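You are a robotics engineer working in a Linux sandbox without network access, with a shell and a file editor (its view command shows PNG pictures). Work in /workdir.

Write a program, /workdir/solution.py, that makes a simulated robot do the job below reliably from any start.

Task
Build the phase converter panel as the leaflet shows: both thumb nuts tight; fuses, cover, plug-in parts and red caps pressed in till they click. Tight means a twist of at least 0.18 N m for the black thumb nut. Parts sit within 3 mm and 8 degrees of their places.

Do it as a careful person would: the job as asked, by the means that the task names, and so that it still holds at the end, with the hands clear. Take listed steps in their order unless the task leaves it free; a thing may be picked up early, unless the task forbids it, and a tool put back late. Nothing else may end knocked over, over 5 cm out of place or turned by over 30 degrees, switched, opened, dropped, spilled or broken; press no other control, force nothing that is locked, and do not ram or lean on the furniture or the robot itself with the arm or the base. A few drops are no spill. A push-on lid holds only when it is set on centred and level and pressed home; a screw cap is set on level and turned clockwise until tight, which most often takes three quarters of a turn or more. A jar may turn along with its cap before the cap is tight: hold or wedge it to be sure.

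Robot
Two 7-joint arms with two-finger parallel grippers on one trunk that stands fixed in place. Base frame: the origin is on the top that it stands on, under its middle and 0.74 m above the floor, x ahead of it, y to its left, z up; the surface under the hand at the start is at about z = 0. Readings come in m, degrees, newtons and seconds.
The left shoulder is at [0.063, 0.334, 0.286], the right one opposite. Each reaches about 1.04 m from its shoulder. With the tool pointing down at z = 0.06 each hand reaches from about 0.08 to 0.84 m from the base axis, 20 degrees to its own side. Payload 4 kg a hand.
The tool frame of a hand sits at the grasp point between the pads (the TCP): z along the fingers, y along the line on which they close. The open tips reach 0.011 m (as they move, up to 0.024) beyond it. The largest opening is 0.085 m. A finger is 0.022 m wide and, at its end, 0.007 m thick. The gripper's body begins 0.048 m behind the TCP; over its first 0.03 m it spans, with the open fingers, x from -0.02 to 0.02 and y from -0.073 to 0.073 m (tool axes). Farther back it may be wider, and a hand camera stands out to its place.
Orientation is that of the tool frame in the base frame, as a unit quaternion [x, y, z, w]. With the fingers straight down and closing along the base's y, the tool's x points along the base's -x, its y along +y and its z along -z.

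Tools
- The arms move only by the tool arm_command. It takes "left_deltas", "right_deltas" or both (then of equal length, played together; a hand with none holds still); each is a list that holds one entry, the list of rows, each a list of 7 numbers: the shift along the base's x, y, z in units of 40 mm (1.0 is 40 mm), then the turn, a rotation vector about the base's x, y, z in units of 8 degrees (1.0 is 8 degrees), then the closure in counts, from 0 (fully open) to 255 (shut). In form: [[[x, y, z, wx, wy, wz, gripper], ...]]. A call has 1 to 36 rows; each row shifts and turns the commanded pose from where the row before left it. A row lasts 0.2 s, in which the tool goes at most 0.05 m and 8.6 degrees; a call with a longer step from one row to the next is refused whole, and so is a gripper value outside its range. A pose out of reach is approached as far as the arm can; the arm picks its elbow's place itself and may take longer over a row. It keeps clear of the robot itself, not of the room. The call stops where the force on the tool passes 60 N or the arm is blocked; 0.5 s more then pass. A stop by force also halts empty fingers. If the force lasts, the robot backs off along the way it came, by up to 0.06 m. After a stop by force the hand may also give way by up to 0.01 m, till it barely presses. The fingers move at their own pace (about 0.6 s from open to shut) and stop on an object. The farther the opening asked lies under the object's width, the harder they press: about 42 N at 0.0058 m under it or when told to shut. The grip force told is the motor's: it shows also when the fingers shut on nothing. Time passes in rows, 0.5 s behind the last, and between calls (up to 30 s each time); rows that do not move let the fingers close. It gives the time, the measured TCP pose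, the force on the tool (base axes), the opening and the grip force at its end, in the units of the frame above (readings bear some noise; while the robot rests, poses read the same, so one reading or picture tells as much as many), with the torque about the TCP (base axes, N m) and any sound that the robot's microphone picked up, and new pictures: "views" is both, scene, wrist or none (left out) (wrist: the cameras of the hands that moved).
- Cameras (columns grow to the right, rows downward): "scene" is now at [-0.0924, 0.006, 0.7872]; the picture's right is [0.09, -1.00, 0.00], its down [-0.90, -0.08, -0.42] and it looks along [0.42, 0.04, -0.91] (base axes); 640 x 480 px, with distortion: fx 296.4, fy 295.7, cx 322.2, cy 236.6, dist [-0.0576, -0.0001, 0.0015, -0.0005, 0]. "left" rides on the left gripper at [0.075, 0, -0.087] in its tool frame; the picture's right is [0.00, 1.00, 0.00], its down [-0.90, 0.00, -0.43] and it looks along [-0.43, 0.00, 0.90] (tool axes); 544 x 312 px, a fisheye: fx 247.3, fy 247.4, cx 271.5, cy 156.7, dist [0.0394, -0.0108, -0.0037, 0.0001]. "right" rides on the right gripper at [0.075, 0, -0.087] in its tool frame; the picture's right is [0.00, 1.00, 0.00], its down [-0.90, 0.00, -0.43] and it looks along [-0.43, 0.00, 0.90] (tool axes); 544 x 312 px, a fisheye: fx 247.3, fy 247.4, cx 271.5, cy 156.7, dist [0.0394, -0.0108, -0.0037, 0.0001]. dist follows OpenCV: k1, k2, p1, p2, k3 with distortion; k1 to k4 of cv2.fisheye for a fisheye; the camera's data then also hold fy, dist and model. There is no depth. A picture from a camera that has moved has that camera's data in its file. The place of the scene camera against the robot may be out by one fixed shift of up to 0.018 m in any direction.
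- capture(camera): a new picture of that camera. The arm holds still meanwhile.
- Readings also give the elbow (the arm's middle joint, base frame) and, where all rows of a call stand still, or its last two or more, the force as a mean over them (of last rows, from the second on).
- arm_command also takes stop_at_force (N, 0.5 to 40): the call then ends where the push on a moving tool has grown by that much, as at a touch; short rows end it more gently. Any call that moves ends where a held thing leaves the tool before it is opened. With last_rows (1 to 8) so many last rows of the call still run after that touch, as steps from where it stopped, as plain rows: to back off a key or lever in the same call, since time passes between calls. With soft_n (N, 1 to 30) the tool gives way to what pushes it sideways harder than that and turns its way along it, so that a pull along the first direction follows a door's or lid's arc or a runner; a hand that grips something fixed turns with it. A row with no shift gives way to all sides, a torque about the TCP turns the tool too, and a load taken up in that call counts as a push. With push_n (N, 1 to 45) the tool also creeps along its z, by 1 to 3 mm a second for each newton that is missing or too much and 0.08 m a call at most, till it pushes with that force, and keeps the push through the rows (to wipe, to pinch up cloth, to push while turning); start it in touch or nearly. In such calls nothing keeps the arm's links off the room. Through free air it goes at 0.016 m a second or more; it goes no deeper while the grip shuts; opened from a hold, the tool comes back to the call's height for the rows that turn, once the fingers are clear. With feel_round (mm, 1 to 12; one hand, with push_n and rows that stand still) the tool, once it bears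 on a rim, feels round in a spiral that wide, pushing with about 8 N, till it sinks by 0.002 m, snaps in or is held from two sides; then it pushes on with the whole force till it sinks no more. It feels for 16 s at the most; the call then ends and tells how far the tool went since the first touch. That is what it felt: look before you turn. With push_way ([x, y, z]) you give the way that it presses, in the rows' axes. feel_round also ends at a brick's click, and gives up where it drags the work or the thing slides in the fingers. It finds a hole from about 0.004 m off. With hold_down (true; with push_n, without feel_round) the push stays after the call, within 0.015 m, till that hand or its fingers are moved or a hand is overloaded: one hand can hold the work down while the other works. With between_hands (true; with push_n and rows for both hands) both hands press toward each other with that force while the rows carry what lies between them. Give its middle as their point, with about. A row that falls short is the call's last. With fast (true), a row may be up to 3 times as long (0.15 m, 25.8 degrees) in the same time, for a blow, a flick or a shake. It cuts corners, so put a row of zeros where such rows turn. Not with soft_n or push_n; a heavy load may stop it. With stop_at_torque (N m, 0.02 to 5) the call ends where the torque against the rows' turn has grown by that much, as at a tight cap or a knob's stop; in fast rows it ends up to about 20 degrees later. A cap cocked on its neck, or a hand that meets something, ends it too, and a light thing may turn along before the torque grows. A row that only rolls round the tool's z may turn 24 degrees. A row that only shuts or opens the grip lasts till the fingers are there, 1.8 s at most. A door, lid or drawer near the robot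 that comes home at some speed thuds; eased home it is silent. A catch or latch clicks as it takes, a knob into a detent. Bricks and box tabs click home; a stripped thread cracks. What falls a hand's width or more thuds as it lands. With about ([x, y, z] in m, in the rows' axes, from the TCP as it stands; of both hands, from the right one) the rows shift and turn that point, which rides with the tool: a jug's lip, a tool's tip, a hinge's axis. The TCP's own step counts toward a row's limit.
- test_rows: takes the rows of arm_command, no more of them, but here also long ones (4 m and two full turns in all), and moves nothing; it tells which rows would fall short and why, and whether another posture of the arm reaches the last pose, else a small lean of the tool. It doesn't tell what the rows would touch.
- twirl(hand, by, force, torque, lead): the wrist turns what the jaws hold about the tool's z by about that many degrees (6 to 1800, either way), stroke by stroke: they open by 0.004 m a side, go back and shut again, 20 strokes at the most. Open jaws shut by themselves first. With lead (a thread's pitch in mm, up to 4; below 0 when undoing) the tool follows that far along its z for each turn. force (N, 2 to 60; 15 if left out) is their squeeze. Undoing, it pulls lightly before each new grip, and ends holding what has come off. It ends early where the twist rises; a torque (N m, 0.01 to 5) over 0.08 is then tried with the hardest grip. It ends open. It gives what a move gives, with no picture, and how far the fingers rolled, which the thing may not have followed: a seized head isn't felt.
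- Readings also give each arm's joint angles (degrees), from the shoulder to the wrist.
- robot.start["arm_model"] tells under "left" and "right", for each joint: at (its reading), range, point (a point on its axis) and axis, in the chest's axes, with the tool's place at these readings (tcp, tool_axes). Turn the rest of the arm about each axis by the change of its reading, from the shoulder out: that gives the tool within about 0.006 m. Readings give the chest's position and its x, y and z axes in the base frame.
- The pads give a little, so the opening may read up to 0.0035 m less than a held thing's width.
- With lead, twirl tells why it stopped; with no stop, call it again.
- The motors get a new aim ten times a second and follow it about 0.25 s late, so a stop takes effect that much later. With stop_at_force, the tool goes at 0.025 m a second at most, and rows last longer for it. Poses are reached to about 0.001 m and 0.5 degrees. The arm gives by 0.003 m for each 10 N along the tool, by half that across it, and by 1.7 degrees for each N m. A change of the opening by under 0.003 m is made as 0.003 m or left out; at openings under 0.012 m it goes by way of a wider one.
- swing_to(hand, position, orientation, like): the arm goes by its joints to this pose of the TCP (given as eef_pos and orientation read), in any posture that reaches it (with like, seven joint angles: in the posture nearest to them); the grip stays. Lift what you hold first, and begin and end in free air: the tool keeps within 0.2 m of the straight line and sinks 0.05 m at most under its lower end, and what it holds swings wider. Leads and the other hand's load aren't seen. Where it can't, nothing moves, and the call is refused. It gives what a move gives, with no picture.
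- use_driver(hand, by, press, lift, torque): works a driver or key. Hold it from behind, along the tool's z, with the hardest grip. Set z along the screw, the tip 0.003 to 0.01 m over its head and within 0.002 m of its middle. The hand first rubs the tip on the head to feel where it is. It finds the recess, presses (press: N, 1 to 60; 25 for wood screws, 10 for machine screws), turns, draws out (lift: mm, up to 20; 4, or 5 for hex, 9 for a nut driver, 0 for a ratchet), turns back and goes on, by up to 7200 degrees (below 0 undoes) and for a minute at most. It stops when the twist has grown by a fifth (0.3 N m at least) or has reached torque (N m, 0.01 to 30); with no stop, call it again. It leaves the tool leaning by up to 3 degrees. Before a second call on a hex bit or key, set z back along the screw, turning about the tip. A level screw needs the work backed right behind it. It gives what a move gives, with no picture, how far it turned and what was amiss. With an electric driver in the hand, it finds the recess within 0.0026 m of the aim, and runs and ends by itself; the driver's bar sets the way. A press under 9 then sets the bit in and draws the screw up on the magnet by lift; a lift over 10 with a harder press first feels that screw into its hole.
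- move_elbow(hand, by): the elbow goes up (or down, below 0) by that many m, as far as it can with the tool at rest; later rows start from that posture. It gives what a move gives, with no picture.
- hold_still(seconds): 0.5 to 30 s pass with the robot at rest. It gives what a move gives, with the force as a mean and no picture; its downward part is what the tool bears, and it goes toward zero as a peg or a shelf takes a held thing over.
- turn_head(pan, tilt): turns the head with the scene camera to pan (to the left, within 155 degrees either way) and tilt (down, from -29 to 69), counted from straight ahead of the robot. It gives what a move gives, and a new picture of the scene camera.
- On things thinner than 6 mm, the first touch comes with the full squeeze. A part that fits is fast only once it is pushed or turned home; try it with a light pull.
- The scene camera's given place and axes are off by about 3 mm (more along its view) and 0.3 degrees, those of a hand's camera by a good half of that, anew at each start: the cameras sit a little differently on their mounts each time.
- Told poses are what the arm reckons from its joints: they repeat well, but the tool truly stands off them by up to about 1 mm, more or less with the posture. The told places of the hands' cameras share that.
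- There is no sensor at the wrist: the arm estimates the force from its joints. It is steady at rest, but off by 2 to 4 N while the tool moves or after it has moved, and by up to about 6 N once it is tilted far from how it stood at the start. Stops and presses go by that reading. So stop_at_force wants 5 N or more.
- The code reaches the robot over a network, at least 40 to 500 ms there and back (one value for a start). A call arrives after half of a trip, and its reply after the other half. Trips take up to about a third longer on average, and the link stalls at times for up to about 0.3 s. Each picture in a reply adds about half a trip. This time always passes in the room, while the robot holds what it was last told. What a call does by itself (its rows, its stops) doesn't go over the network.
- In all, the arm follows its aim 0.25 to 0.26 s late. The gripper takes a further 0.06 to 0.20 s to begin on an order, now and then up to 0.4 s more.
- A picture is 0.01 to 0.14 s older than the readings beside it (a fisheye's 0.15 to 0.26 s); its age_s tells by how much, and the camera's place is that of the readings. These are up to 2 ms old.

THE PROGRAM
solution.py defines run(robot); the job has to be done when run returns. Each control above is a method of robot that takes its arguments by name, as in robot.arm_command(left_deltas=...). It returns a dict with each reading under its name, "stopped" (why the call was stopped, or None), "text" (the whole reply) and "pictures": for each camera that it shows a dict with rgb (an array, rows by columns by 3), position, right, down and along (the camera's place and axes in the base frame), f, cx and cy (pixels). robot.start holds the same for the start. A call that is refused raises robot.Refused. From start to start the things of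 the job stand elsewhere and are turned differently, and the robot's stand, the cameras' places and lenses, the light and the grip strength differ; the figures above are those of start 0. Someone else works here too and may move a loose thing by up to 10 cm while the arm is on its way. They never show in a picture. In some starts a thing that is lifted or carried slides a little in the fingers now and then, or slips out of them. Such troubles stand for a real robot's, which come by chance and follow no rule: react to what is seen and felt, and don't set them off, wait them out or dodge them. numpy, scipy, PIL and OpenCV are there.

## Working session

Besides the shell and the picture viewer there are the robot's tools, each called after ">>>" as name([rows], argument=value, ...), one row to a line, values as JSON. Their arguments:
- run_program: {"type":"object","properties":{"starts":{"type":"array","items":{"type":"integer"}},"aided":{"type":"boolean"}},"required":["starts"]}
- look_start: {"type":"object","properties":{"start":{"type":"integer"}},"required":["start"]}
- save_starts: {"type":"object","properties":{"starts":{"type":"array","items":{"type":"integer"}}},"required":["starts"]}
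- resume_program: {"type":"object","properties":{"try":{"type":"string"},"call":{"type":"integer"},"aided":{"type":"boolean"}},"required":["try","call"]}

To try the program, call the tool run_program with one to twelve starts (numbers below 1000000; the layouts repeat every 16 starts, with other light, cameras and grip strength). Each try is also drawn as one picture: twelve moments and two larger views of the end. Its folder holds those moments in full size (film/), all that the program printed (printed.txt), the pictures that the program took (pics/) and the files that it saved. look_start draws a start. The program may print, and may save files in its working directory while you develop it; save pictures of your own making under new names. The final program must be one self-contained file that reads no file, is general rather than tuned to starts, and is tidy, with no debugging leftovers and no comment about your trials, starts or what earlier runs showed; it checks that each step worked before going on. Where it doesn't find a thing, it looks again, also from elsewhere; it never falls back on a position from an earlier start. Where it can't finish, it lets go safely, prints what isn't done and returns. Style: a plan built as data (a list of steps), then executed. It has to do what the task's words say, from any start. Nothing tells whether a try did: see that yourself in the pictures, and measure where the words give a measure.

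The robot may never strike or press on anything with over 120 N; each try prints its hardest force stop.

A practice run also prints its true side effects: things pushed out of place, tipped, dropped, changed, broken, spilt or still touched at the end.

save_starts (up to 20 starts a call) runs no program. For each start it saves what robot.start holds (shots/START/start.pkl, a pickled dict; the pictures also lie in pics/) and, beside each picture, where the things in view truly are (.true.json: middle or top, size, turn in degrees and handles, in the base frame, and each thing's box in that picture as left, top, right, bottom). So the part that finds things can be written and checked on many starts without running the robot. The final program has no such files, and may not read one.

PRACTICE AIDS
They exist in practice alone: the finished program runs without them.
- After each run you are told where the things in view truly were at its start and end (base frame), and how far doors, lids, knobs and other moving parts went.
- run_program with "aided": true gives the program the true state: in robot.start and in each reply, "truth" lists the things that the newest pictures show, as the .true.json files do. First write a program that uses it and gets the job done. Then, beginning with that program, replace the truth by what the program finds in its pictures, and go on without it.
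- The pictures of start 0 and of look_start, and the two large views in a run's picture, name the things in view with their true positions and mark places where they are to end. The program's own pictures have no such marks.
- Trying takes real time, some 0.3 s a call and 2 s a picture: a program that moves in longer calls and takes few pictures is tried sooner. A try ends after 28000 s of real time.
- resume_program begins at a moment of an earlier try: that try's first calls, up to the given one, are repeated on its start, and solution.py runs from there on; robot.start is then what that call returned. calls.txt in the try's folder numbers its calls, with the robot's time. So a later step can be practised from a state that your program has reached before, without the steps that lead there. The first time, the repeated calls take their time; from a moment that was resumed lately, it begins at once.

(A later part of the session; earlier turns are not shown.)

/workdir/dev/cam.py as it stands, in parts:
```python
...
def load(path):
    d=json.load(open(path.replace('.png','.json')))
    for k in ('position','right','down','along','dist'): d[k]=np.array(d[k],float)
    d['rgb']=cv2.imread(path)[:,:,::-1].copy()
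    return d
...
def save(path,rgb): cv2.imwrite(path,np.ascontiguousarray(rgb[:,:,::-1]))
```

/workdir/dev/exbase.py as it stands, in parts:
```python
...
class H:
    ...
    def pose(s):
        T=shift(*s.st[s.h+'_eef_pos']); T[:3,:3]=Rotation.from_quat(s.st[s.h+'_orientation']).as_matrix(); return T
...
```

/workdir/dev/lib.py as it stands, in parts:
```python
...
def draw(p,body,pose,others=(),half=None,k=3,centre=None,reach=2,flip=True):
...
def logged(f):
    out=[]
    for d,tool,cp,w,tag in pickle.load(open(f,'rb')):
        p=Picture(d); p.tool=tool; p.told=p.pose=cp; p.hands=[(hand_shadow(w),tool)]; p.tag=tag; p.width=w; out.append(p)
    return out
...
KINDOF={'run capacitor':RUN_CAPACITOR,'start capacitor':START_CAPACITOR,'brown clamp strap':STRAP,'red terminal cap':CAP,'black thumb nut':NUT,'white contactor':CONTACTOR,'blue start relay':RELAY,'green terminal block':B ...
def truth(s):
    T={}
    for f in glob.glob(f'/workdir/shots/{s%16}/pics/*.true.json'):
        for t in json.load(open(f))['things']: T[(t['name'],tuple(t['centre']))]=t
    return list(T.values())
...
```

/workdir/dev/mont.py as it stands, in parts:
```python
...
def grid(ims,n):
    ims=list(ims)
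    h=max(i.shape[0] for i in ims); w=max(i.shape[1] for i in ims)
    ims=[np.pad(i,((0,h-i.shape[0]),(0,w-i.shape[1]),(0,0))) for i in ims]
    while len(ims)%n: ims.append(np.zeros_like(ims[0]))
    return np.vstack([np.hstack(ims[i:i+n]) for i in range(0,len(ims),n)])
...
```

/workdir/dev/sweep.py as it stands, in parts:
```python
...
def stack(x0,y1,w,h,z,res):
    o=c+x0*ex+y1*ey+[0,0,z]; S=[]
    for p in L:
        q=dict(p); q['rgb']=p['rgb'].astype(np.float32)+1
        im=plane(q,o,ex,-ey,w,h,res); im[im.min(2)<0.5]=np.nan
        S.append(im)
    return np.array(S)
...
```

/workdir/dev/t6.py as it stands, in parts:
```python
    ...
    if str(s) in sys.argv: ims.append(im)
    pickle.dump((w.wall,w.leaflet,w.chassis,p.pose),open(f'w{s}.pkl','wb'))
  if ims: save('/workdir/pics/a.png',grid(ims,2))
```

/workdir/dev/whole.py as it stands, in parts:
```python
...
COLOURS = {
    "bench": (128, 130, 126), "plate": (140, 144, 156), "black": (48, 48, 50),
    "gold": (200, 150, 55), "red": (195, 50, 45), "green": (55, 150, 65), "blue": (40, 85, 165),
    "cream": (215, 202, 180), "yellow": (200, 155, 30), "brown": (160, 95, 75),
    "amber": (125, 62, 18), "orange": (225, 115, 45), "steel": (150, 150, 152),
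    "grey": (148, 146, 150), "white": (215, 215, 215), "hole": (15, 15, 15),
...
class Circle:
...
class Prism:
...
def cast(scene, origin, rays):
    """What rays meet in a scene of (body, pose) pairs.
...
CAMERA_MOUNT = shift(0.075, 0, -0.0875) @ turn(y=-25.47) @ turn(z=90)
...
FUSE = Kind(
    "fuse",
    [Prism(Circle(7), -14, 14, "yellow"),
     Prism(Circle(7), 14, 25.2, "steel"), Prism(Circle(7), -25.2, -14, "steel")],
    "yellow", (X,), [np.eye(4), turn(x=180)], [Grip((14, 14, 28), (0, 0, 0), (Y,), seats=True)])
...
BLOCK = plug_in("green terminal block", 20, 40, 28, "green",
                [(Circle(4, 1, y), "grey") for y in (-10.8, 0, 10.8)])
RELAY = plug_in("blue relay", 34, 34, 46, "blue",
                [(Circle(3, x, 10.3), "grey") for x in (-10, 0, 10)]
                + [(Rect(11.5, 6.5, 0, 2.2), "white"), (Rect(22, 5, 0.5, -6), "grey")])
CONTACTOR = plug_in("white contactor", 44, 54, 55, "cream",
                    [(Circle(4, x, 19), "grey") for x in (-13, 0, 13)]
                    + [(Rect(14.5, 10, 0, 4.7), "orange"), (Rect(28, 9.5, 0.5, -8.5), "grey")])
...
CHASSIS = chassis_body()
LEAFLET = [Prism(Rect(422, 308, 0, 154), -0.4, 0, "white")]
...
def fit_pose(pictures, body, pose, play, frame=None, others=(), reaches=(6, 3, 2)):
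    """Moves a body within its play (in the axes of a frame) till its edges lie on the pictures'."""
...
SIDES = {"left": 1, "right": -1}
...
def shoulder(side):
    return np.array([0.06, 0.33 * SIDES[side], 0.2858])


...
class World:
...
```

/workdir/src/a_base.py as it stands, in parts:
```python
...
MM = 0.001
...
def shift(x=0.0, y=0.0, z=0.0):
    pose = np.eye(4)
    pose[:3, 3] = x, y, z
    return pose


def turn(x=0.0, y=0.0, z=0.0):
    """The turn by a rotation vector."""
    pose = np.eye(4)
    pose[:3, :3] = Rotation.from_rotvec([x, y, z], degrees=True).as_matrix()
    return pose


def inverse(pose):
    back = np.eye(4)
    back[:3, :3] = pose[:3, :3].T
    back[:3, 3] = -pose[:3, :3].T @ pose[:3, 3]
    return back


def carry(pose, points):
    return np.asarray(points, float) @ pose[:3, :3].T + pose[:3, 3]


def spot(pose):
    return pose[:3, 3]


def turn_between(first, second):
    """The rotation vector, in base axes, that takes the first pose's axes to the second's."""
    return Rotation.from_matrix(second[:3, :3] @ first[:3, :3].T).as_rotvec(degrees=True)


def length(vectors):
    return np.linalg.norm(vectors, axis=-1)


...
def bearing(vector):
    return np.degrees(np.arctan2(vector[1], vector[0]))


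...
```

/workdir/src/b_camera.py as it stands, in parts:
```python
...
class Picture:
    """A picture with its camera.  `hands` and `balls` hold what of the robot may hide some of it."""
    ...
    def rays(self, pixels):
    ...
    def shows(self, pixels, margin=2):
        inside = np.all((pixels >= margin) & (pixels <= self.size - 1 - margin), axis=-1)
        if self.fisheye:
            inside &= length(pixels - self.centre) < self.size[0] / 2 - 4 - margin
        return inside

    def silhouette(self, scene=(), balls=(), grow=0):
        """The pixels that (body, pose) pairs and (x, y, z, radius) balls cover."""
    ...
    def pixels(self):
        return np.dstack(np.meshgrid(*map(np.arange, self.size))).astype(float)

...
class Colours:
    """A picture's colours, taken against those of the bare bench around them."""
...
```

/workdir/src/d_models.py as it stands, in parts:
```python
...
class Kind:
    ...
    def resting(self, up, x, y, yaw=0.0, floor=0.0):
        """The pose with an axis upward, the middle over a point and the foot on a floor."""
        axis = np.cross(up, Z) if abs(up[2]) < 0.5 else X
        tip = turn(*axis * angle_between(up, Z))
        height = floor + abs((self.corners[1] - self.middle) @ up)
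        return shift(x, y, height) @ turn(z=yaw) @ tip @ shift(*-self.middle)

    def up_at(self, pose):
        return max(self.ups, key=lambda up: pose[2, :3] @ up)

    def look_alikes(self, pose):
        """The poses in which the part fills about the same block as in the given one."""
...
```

View /workdir/start0/pics/000_scene.png

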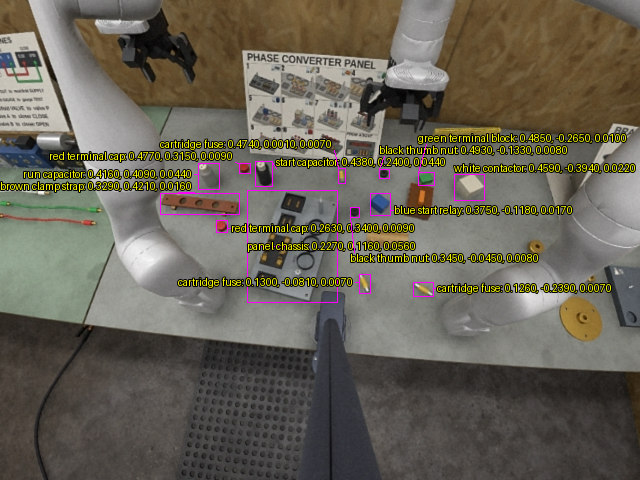

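```bash
cd /workdir/dev; cat top.py; cat > lay.py <<'E'
from t6 import *
ims=[]
for s in range(16):
    wall,leaf,ch,_=pickle.load(open(f'w{s}.pkl','rb'))
    im=np.full((260,480,3),235,np.uint8)
    f=lambda P:np.round(np.stack([240-P[...,1]*340,220-P[...,0]*300*340/300],-1)).astype(np.int32)
    def poly(P,c,t=-1):
        h=cv2.convexHull(f(P)); cv2.drawContours(im,[h],0,c,t)
    poly(carry(leaf,LEAFLET[0].hull),(255,255,255))
    cv2.line(im,tuple(f(carry(wall,[0,-1,0]))),tuple(f(carry(wall,[0,1,0]))),(150,100,0),2)
    for pr in CHASSIS: poly(carry(ch,pr.hull),COLOURS[pr.colour])
    for h in SIDES:
        cv2.circle(im,tuple(f(shoulder(h))),17,(90,90,200),-1); cv2.circle(im,tuple(f(shoulder(h))),int(.23*340),(170,170,230),1); cv2.circle(im,tuple(f(shoulder(h))),int(.73*340),(170,170,230),1)
    cv2.circle(im,tuple(f(np.zeros(3))),17,(30,30,30),-1)
    for t in truth(s):
        if t['name'] in KINDOF:
            k=KINDOF[t['name']]; up=X if k in(FUSE,BLOCK,RELAY,CONTACTOR) else Z
            P=k.resting(up,*t['centre'][:2],t['yaw'])
            for pr in k.body[:3]: poly(carry(P,pr.hull),tuple(int(c*.85) for c in COLOURS[pr.colour]))
    cv2.putText(im,str(s),(5,20),0,.7,(0,0,0),2); ims.append(im)
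save('/workdir/pics/a.png',grid(ims,4))
print([ (t['name'],t.get('yaw'),t.get('tilt')) for t in truth(0)])
E
python lay.py
```

```text
from lib import *
def top(p,z=0,res=0.002,x0=-0.1,x1=0.8,y0=-0.8,y1=0.8):
    X,Y=np.meshgrid(np.arange(x1,x0,-res),np.arange(y1,y0,-res),indexing='ij')
    m=p.project(np.stack([X,Y,0*X+z],-1)).astype(np.float32)
    return cv2.remap(p.rgb,m[...,0],m[...,1],cv2.INTER_LINEAR).clip(0,255).astype(np.uint8)
if __name__=='__main__':
    ims=[]
    for s in map(int,sys.argv[1:]):
        p=pic(f'/workdir/shots/{s}/pics/000_scene.png'); im=top(p).copy()
        cv2.putText(im,str(s),(5,25),0,0.8,(255,255,0),2); ims.append(im)
    save('/workdir/pics/a.png',grid(ims,2))
[('panel chassis', 170.0, 0), ('run capacitor', 158.0, 0), ('start capacitor', 170.0, 0), ('run capacitor', 58.0, 0), ('brown clamp strap', -93.0, 0), ('red terminal cap', -121.0, 0), ('red terminal cap', -150.0, 0), ('red terminal cap', -172.0, 0), ('black thumb nut', 164.0, 0), ('black thumb nut', -134.0, 0), ('white contactor', 39.0, 90), ('blue start relay', -35.0, 90), ('green terminal block', 127.0, 90), ('cartridge fuse', 150.0, 0), ('cartridge fuse', 116.0, 0), ('cartridge fuse', -79.0, 0)]
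```

View /workdir/pics/a.png

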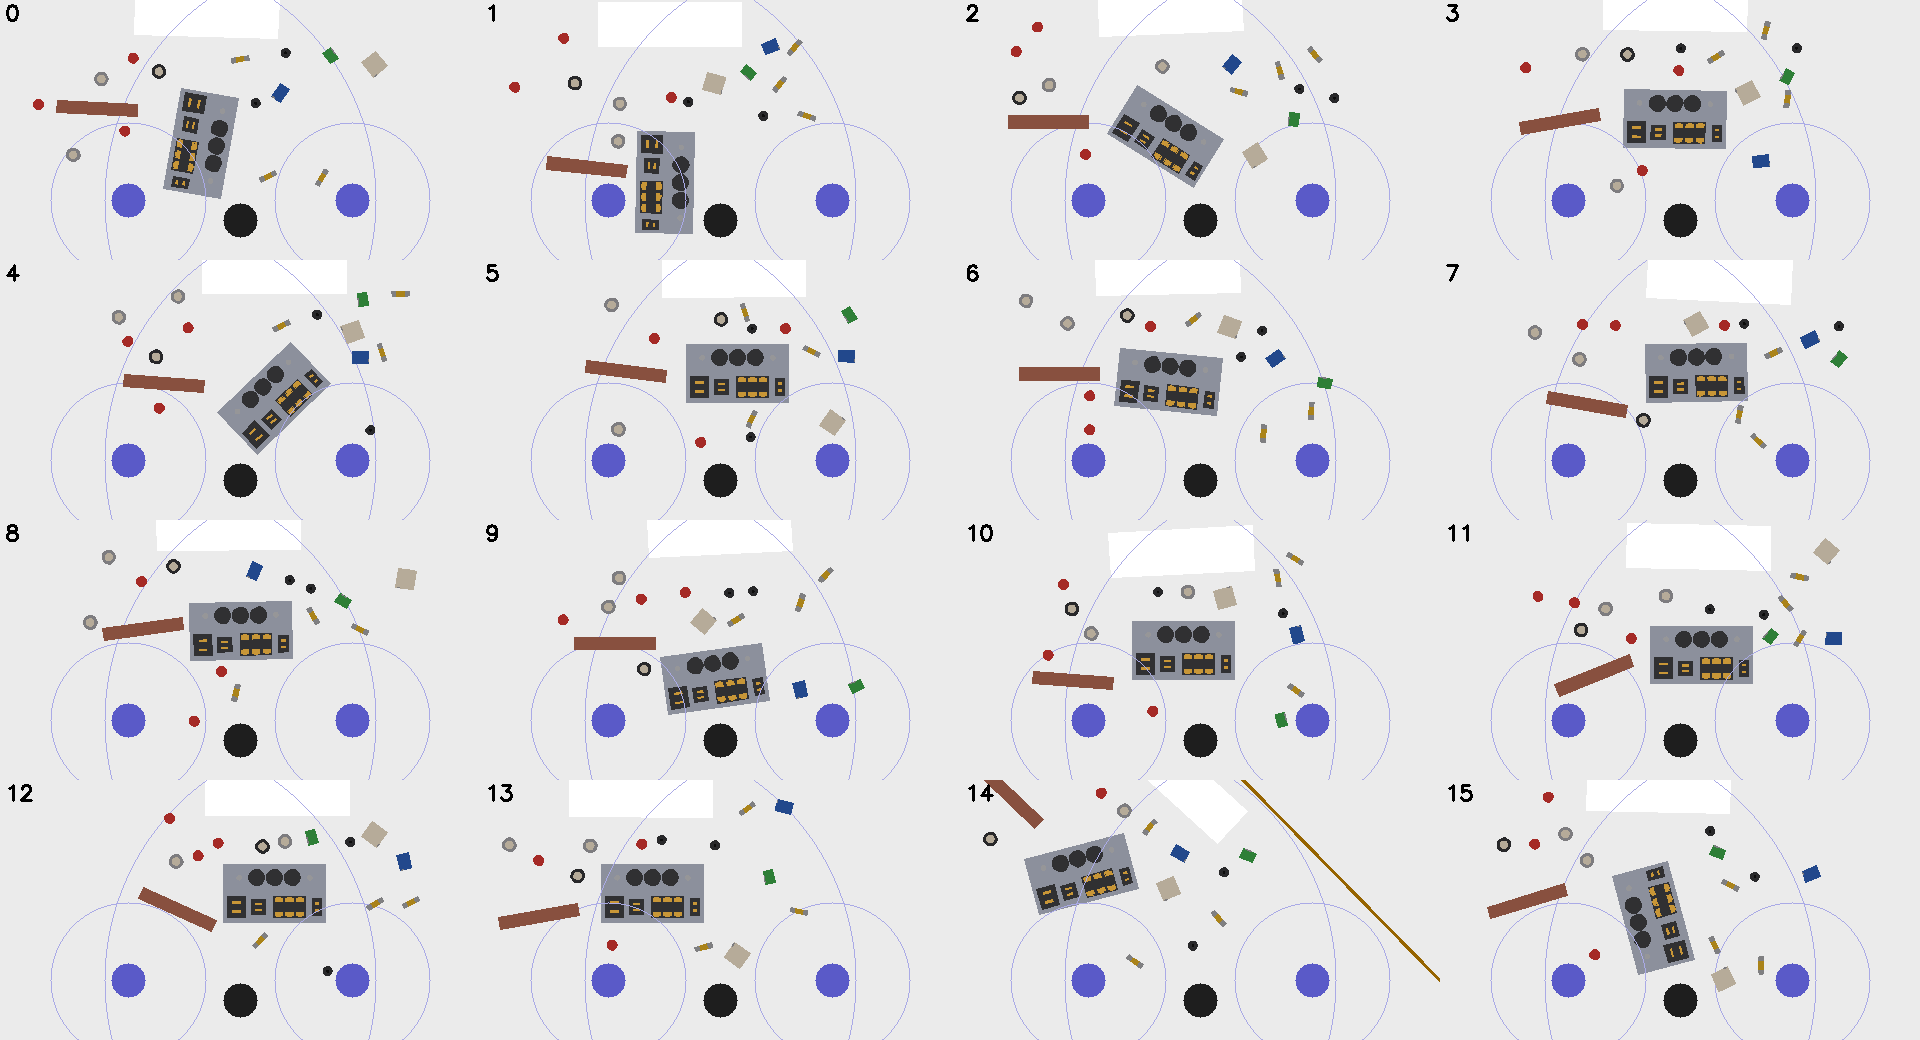

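```bash
cd /workdir/dev; cat > t8.py <<'E'
from t6 import *
import re
def world_for(s):
    w=World(); w.wall,w.leaflet,w.chassis,_=pickle.load(open(f'/workdir/dev/w{s%16}.pkl','rb')); return w
if __name__=='__main__':
  ims=[];im2=[]
  for f,ix in [('010_start8/right',[12,13,14]),('011_start8/right',[8,11])]:
    L=logged(f'/workdir/runs/{f}.pkl'); k=RELAY
    for i in ix:
        p=L[i]; w=world_for(8); 
        P=k.resting(X,.4984,-.0407,-116+180) if f[:3]=='010' else k.resting(X,.37,-.42,0) if i==8 else k.resting(Z,.37,-.42,90)
        F=[fit_pose([p],k.body,q,(5,5,.3,0,0,6),shift(*carry(q,k.middle)),reaches=(10,5,3,2)) for a in ((0,) if f[:3]=='010' else (0,90)) for q in k.look_alikes(shift(*carry(P,k.middle))@turn(z=a)@shift(*-carry(P,k.middle))@P)]
        F.sort(key=lambda f:-f.evidence); print(i,p.tag,[(k.up_at(f.pose).tolist(),round(bearing(f.pose[:3,2])),round(f.score,2),round(f.weight),round(f.evidence,1)) for f in F[:5]])
        c=carry(F[0].pose,k.middle)
        ims.append(draw(p,[Prism(Circle(1),-100,-99,'unknown')],F[0].pose,half=45,k=4,centre=c)); im2.append(draw(p,k.body,F[0].pose,half=45,k=4,centre=c))
  save('/workdir/pics/a.png',grid(ims+im2,5))
E
python t8.py
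```

```text
12 relay [([0.0, 1.0, 0.0], 64, 0.95, 178, np.float64(98.9)), ([-0.0, -1.0, -0.0], 64, 0.88, 170, np.float64(81.1)), ([1.0, 0.0, 0.0], 64, 0.86, 173, np.float64(80.5)), ([-1.0, -0.0, -0.0], 64, 0.84, 179, np.float64(78.2)), ([1.0, 0.0, 0.0], -116, 0.96, 127, np.float64(71.6))]
13 relay [([0.0, 1.0, 0.0], 64, 0.91, 124, np.float64(63.5)), ([1.0, 0.0, 0.0], 64, 0.89, 125, np.float64(61.5)), ([1.0, 0.0, 0.0], -116, 0.76, 168, np.float64(61.0)), ([-0.0, -1.0, -0.0], 64, 0.87, 125, np.float64(58.9)), ([0.0, 1.0, 0.0], -116, 0.68, 170, np.float64(48.4))]
14 relay [([1.0, 0.0, 0.0], -116, 0.9, 174, np.float64(87.5)), ([0.0, 1.0, 0.0], -116, 0.89, 178, np.float64(86.7)), ([-1.0, -0.0, -0.0], -116, 0.81, 183, np.float64(75.2)), ([0.0, 1.0, 0.0], 64, 0.87, 124, np.float64(58.0)), ([1.0, 0.0, 0.0], 64, 0.84, 127, np.float64(56.0))]
8 relay label [([0.0, 1.0, 0.0], -90, 0.98, 133, np.float64(76.8)), ([1.0, 0.0, 0.0], 89, 0.79, 169, np.float64(66.7)), ([1.0, 0.0, 0.0], -90, 0.89, 133, np.float64(65.6)), ([0.0, 1.0, 0.0], 90, 0.64, 169, np.float64(41.0)), ([-1.0, -0.0, -0.0], -93, 0.65, 136, np.float64(34.2))]
11 relay standing [([-0.0, -0.0, -1.0], 81, 0.94, 126, np.float64(68.0)), ([-0.0, -0.0, -1.0], 81, 0.94, 126, np.float64(68.0)), ([0.0, 0.0, 1.0], -147, 0.74, 179, np.float64(61.5)), ([0.0, 0.0, 1.0], -147, 0.74, 179, np.float64(61.5)), ([-0.0, -0.0, -1.0], 79, 0.84, 126, np.float64(56.0))]
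```

View /workdir/pics/a.png

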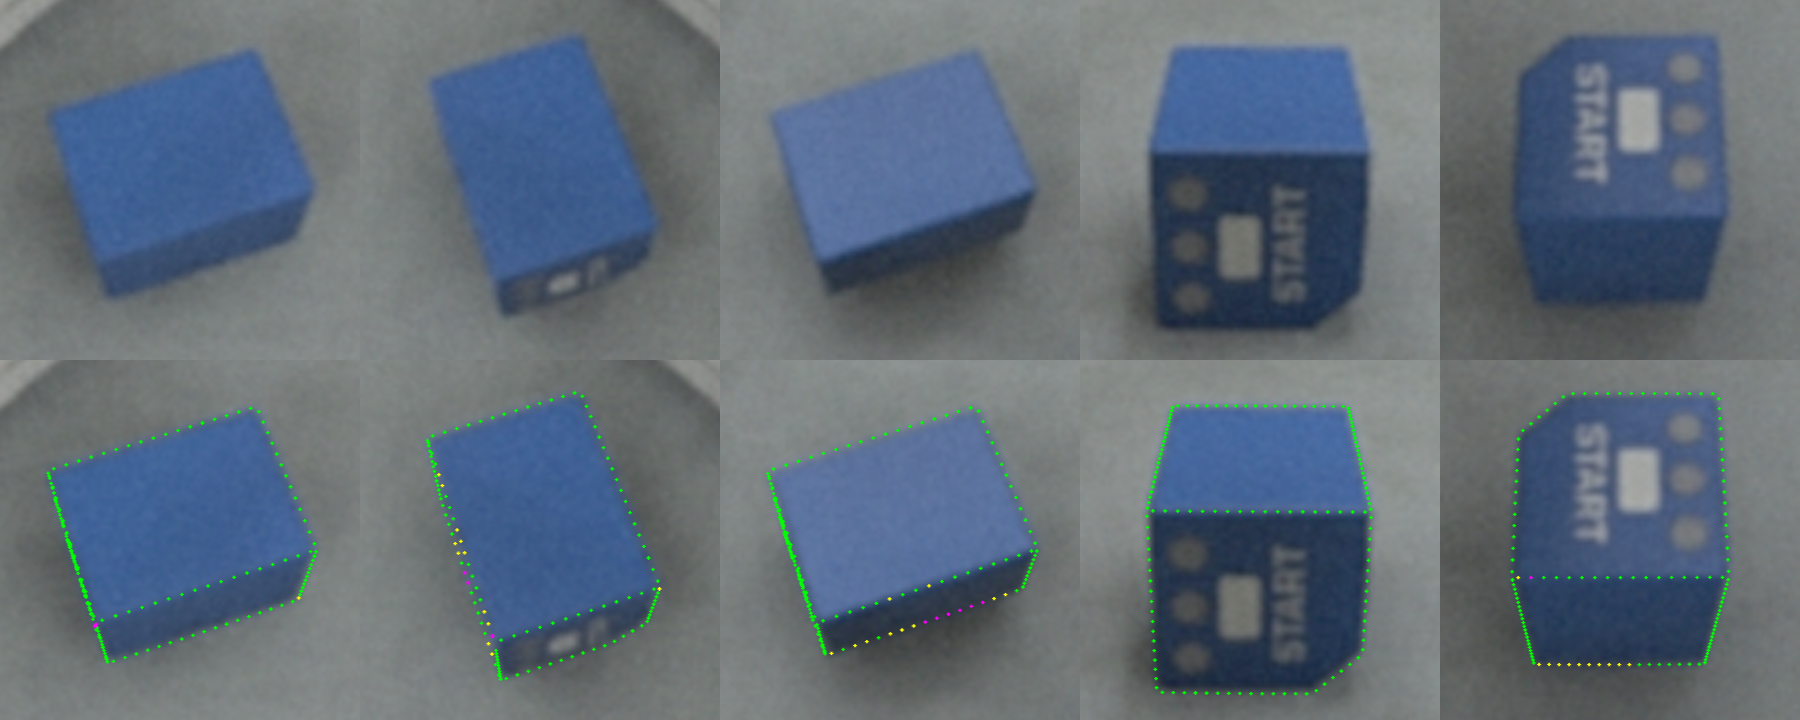

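```bash
cd /workdir/dev; cat > t9.py <<'E'
from t8 import *
def vivid(red,blue):
    c=np.stack([red,blue],-1); return c/np.maximum(length(c),0.3)[...,None]
def mismatches(p,k,poses):
    hidden=p.silhouette(p.hands,grow=2)|~p.shows(p.pixels); col=Colours(p,~hidden)
    m=p.silhouette([(k.body,q) for q in poses])&~hidden; rays=p.rays(p.pixels[m]); seen=vivid(col.red[m],(col.red-col.warmth)[m]); out=[]
    for q in poses:
        c=np.log(cast([(k.body,q)],spot(p.pose),rays)[1]/COLOURS['bench']); out.append(np.sum((vivid(c[:,0]-c[:,1],c[:,2]-c[:,1])-seen)**2))
    return np.array(out)
sel=[('010_start8/right',[(9,BLOCK,.4105,-.3011),(10,BLOCK,.4105,-.3011),(11,BLOCK,.4105,-.3011),(12,RELAY,.4984,-.0407),(13,RELAY,.4984,-.0407),(14,RELAY,.4984,-.0407),(15,CONTACTOR,.4743,-.4866),(16,CONTACTOR,.4743,-.4866),(17,CONTACTOR,.4743,-.4866)]),('011_start8/right',[(0,BLOCK,.37,-.42),(3,BLOCK,.37,-.42),(8,RELAY,.37,-.42),(11,RELAY,.37,-.42)]),('012_start8/right',[(0,CONTACTOR,.4743,-.4866),(1,CONTACTOR,.37,-.42),(4,CONTACTOR,.37,-.42)])]
ims=[]
for f,ix in sel:
    L=logged(f'/workdir/runs/{f}.pkl')
    for i,k,x,y in ix:
        p=L[i]; t=time.time()
        F=[fit_pose([p],k.body[:1],q,(5,5,.3,0,0,6),shift(*carry(q,k.middle)),reaches=(10,5,3,2)) for q in [k.resting(up,x,y,a) for up in (X,Y,Z) for a in range(0,180,20)]]
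        b=max(F,key=lambda f:f.evidence); t1=time.time(); A=k.look_alikes(b.pose); m=mismatches(p,k,A); o=np.argsort(m)
        g=fit_pose([p],k.body,A[o[0]],(5,5,.3,0,0,6),shift(*carry(A[o[0]],k.middle)),reaches=(3,2))
        print(f[:3],i,p.tag,round(b.score,2),round(g.score,2),[(k.up_at(A[j]).astype(int).tolist(),round(bearing(A[j][:3,2] if abs(A[j][2,2])<.5 else A[j][:3,0])),round(m[j])) for j in o[:3]],'%.2f %.2f'%(t1-t,time.time()-t1))
        ims.append(draw(p,k.body,g.pose,half=55,k=3,centre=carry(g.pose,k.middle)))
save('/workdir/pics/a.png',grid(ims,6))
E
python t9.py
```

```text
010 9 green 0.72 0.72 [([1, 0, 0], -139, 90), ([-1, 0, 0], -139, 95), ([1, 0, 0], 41, 100)] 0.18 0.04
010 10 green 0.86 0.91 [([1, 0, 0], 40, 67), ([-1, 0, 0], 40, 109), ([1, 0, 0], -140, 154)] 0.17 0.03
010 11 green 0.62 0.79 [([1, 0, 0], 40, 68), ([-1, 0, 0], 40, 74), ([1, 0, 0], -140, 132)] 0.17 0.03
010 12 relay 0.96 0.96 [([1, 0, 0], -116, 147), ([0, 1, 0], 64, 151), ([-1, 0, 0], -116, 155)] 0.19 0.04
010 13 relay 0.91 0.77 [([1, 0, 0], -117, 194), ([0, 1, 0], 63, 209), ([1, 0, 0], 63, 216)] 0.19 0.04
010 14 relay 0.86 0.87 [([0, 1, 0], 64, 300), ([1, 0, 0], -116, 304), ([1, 0, 0], 64, 345)] 0.19 0.04
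010 15 contactor 0.94 0.63 [([-1, 0, 0], -106, 76), ([1, 0, 0], -106, 76), ([1, 0, 0], -16, 82)] 0.19 0.05
010 16 contactor 0.92 0.94 [([1, 0, 0], 74, 80), ([1, 0, 0], -16, 84), ([-1, 0, 0], -16, 84)] 0.19 0.05
010 17 contactor 0.88 0.75 [([1, 0, 0], 164, 283), ([1, 0, 0], 74, 289), ([-1, 0, 0], 74, 290)] 0.19 0.05
011 0 green label 0.87 0.82 [([1, 0, 0], 91, 238), ([1, 0, 0], -89, 318), ([-1, 0, 0], -89, 375)] 0.19 0.03
011 3 green standing 0.94 0.78 [([0, 0, 1], 90, 235), ([0, 0, -1], 90, 358), ([0, 0, -1], -90, 406)] 0.19 0.03
011 8 relay label 0.98 0.79 [([1, 0, 0], 90, 348), ([0, 1, 0], -90, 505), ([1, 0, 0], -90, 586)] 0.21 0.05
011 11 relay standing 0.93 0.75 [([0, 0, 1], 90, 409), ([0, 0, -1], -180, 531), ([0, 0, -1], 90, 625)] 0.22 0.04
012 0 cont 0.97 0.72 [([1, 0, 0], -16, 143), ([-1, 0, 0], -16, 144), ([1, 0, 0], 74, 145)] 0.21 0.06
012 1 contactor label 0.99 0.62 [([-1, 0, 0], 180, 339), ([1, 0, 0], 180, 339), ([1, 0, 0], -90, 343)] 0.25 0.05
012 4 contactor standing 0.03 0.02 [([0, -1, 0], -90, 880), ([0, 0, -1], -180, 897), ([0, 1, 0], -90, 905)] 0.22 0.05
```

View /workdir/pics/a.png

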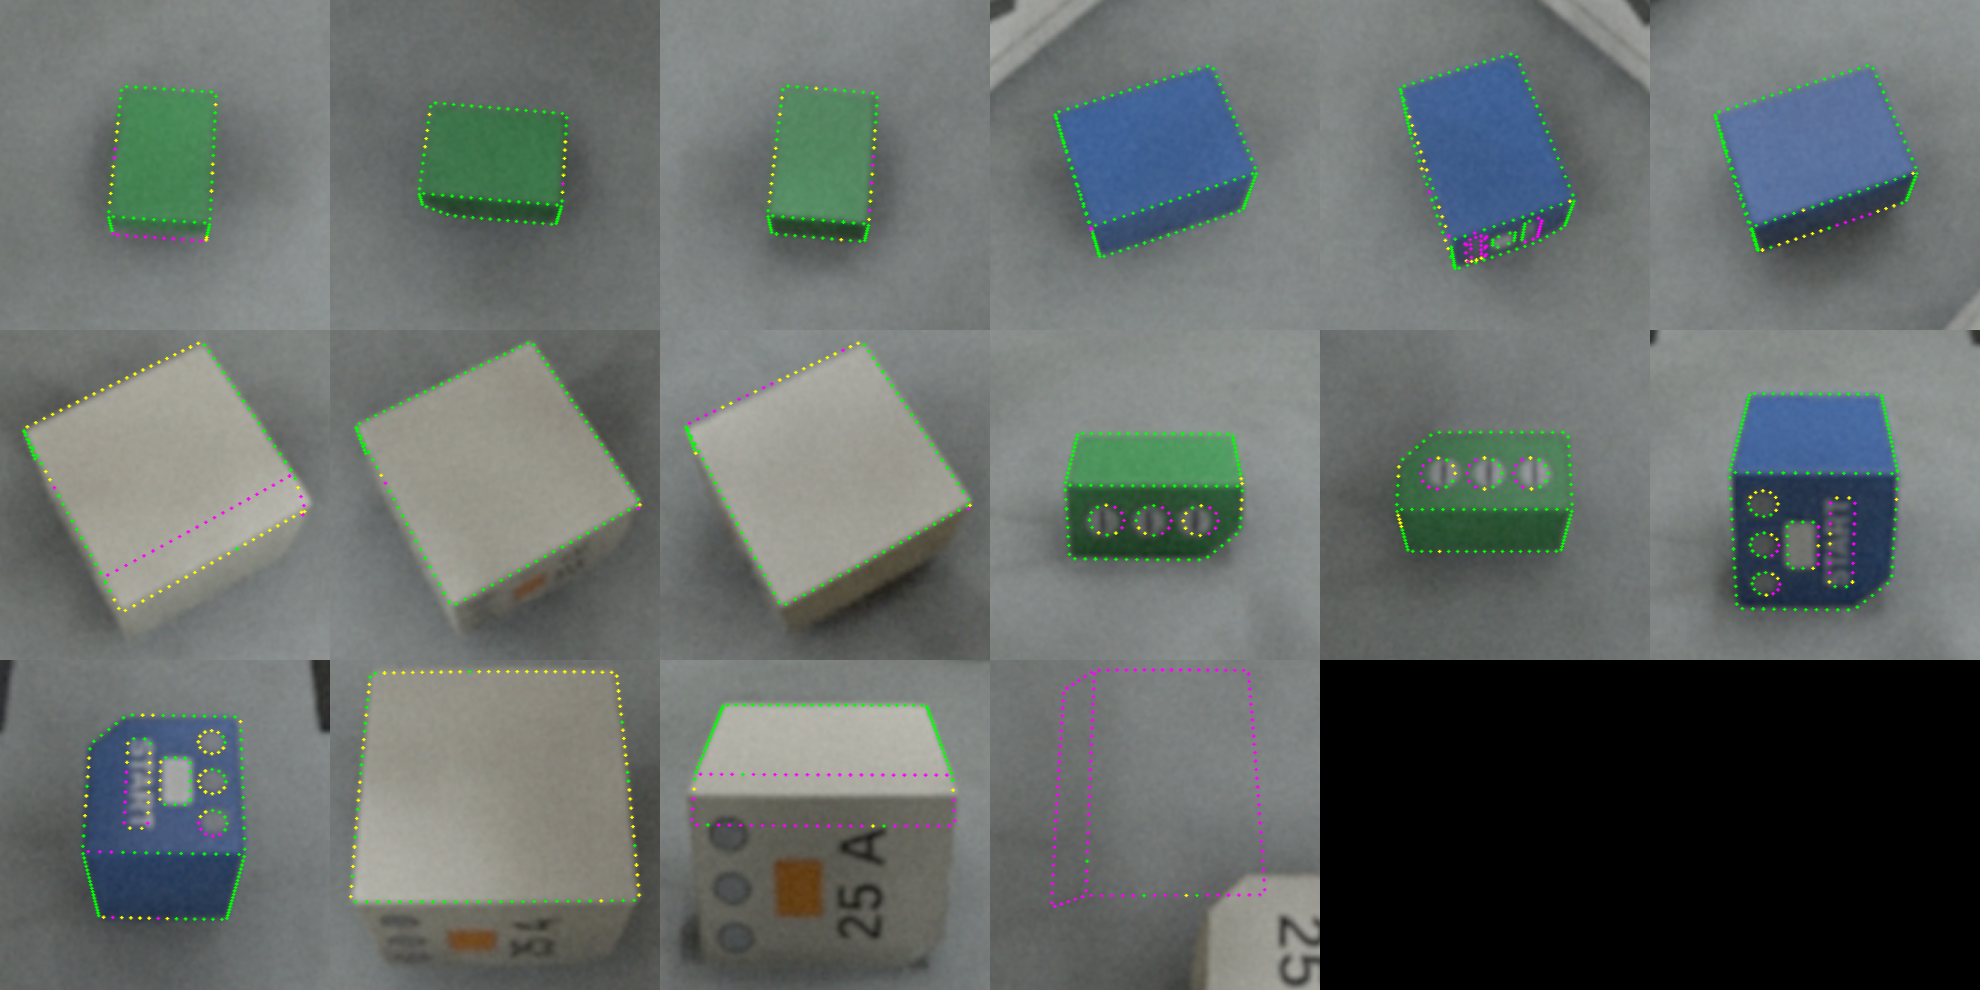

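```bash
cd /workdir/dev; cat > t10.py <<'E'
from t8 import *
for s in (0,1,2,3,9,14):
    d=pickle.load(open(f'/workdir/shots/{s}/start.pkl','rb'))
    for h in SIDES:
        T=shift(*d[h+'_eef_pos']); T[:3,:3]=Rotation.from_quat(d[h+'_orientation']).as_matrix(); p=Picture(d['pictures'][h]); M=inverse(T)@p.told
        print(s,h,np.round(spot(M)/MM,1),np.round(turn_between(CAMERA_MOUNT,M),2),d[h+'_orientation'],d['pictures'][h]['along'],round(p.focal[0],1))
print([ (j['at'],j['range']) for j in d['arm_model']['left']['joints']] if 'joints' in d['arm_model']['left'] else d['arm_model']['left'])
print([k for k in d])
ims=[]
for f,i in (('013_start11/left',17),('013_start11/left',18),('014_start11/right',4),('014_start11/right',5)):
    p=logged(f'/workdir/runs/{f}.pkl')[i]; ims.append(cv2.resize(p.rgb,None,fx=1.7,fy=1.7,interpolation=cv2.INTER_CUBIC).clip(0,255).astype(np.uint8)[::-1,::-1])
save('/workdir/pics/a.png',grid(ims,2))
E
python t10.py; grep -n -A1 twirl ../runs/014_start11/printed.txt | cut -c1-330 | head -30; grep -n twirl ../runs/014_start11/calls.txt | head
```

```text
0 left [ 74.9   0.1 -87.9] [ 0.03 -0.11  0.05] [0.0, 1.0, 0.0, 0.0] [ 4.318e-01 -9.000e-04 -9.020e-01] 247.3
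0 right [ 73.8   0.5 -86.9] [ 0.06 -0.1   0.02] [-0.001, 1.0, -0.002, 0.0] [ 0.4316 -0.0039 -0.9021] 247.3
1 left [ 74.9  -0.1 -87.7] [ 0.12 -0.11 -0.02] [-0.001, 1.0, 0.0, 0.0] [ 4.318e-01 -8.000e-04 -9.020e-01] 247.3
1 right [ 74.5   1.2 -86.8] [ 0.12 -0.04 -0.05] [0.0, 1.0, 0.001, 0.001] [ 4.325e-01  3.000e-04 -9.017e-01] 247.3
2 left [ 74.6  -0.6 -87.8] [-0.07 -0.05  0.05] [0.0, 1.0, 0.0, 0.0] [ 4.308e-01  7.000e-04 -9.025e-01] 247.3
2 right [ 73.9  -0.9 -87.3] [-0.06 -0.    0.15] [-0.001, 1.0, 0.0, 0.001] [ 4.319e-01  7.000e-04 -9.019e-01] 247.3
3 left [ 75.2  -0.2 -87.5] [ 0.03  0.11 -0.02] [0.0, 1.0, 0.0, 0.0] [ 4.284e-01 -3.000e-04 -9.037e-01] 247.3
3 right [ 74.5  -0.9 -87. ] [ 0.02  0.13 -0.01] [0.001, 1.0, 0.002, 0.001] [ 0.4298  0.0025 -0.9029] 247.3
9 left [ 75.1   0.2 -87.5] [ 0.09  0.01 -0.07] [-0.001, 1.0, 0.0, 0.001] [ 4.317e-01 -1.000e-04 -9.021e-01] 247.3
9 right [ 75.5   1.4 -87. ] [ 0.03  0.05 -0.07] [0.0, 1.0, 0.0, 0.001] [ 0.431   0.     -0.9023] 247.3
14 left [ 75.1   0.1 -87.7] [-0.09 -0.06  0.03] [0.001, 1.0, 0.0, -0.001] [ 4.291e-01  3.000e-04 -9.032e-01] 247.3
14 right [ 73.7  -0.7 -87. ] [-0.08 -0.05 -0.02] [0.0, 1.0, 0.0, 0.0] [ 0.4308  0.0014 -0.9025] 247.3
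{'at': [12.66, 25.2, 36.61, 81.96, -15.01, 77.84, -155.38], 'range': [[-175.0, 175.0], [-126.0, 126.0], [-175.0, 175.0], [2.0, 145.0], [-175.0, 175.0], [-117.0, 117.0], [-175.0, 175.0]], 'point': [[0.06, 0.33, -0.1283], [0.0612, 0.3352, 0.0], [0.15, 0.3218, 0.1904], [0.2396, 0.2964, 0.3791], [0.4272, 0.3752, 0.3333], [0.5214, 0.418, 0.3109], [0.5213, 0.4179, 0.1434]], 'axis': [[0.0, 0.0, -1.0], [0.2192, 0.9757, 0.0], [0.4154, -0.0933, 0.9048], [-0.3505, 0.9015, 0.2539], [0.8892, 0.4054, -0.2119], [-0.4147, 0.91, 0.0009], [-0.0015, 0.0003, -1.0]], 'slides': [False, False, False, False, False, False, False], 'tcp': [0.521, 0.4179, 0.0014], 'tool_axes': [[-1.0, 0.0022, 0.0015], [0.0022, 1.0, 0.0003], [-0.0015, 0.0003, -1.0]]}
['stopped', 'text', 'time', 'left_eef_pos', 'left_orientation', 'left_wrist_force', 'left_wrist_torque', 'left_width', 'left_grasp_force', 'left_joint angles', 'left_elbow', 'right_eef_pos', 'right_orientation', 'right_wrist_force', 'right_wrist_torque', 'right_width', 'right_grasp_force', 'right_joint angles', 'right_elbow', 'chest position', 'chest axes', 'head pan, tilt', 'pictures', 'arm_model']
44:twirl 421.3 None p [295.9, 42.4, 134.9] d [-0.9, 0.3, 1.9] [0.2, 0.3, -70.1] w 0.0382 0.0 F [-0.1, 1.2, 0.4] T [-0.14, -0.23, -0.11] {'fingers rolled': 790.0, 'strokes': 5}
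45-, tilt: [-8.7, 60.9]
--
48:twirl 482.6 None p [296.2, 42.9, 133.4] d [0.3, 0.5, -1.5] [-0.4, -0.4, -0.1] w 0.0374 0.2 F [0.9, 1.0, -1.1] T [-0.13, 0.17, -0.18] {'fingers rolled': 720.0, 'strokes': 5}
49-, tilt: [-8.7, 60.9]
--
52:twirl 550.4 the twist at the wrist rose to the torque asked for p [297.2, 42.5, 131.1] d [1.0, -0.4, -2.3] [-0.7, 0.8, 103.6] w 0.0374 0.0 F [-1.6, 0.6, -1.4] T [-0.04, -0.37, -0.3] {'fingers rolled': 655.0, 'strokes': 6}
53-, tilt: [-8.7, 60.9]
--
67:twirl 678.5 None p [296.2, -166.0, 134.3] d [0.6, 1.4, -2.7] [0.8, 0.2, -120.3] w 0.0385 0.0 F [-1.0, 1.3, -2.4] T [-0.31, -0.15, -0.2] {'fingers rolled': 840.0, 'strokes': 6}
68-, tilt: [-8.7, 60.9]
--
71:twirl 739.6 None p [295.7, -165.7, 132.9] d [-0.5, 0.3, -1.4] [-0.7, -0.0, -0.1] w 0.0374 0.0 F [1.6, -0.8, -0.3] T [-0.02, -0.04, -0.14] {'fingers rolled': 720.0, 'strokes': 5}
72-, tilt: [-8.7, 60.9]
--
75:twirl 807.4 the twist at the wrist rose to the torque asked for p [295.7, -165.8, 130.3] d [0.0, -0.1, -2.6] [-1.3, 0.5, 119.6] w 0.0374 0.1 F [-1.8, -0.6, -0.1] T [0.11, -0.41, -0.16] {'fingers rolled': 655.0, 'strokes': 6}
76-, tilt: [-8.7, 60.9]
174:174 421.3 s twirl
175:175 482.6 s twirl
176:176 550.4 s twirl
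201:201 678.5 s twirl
202:202 739.6 s twirl
203:203 807.4 s twirl
```

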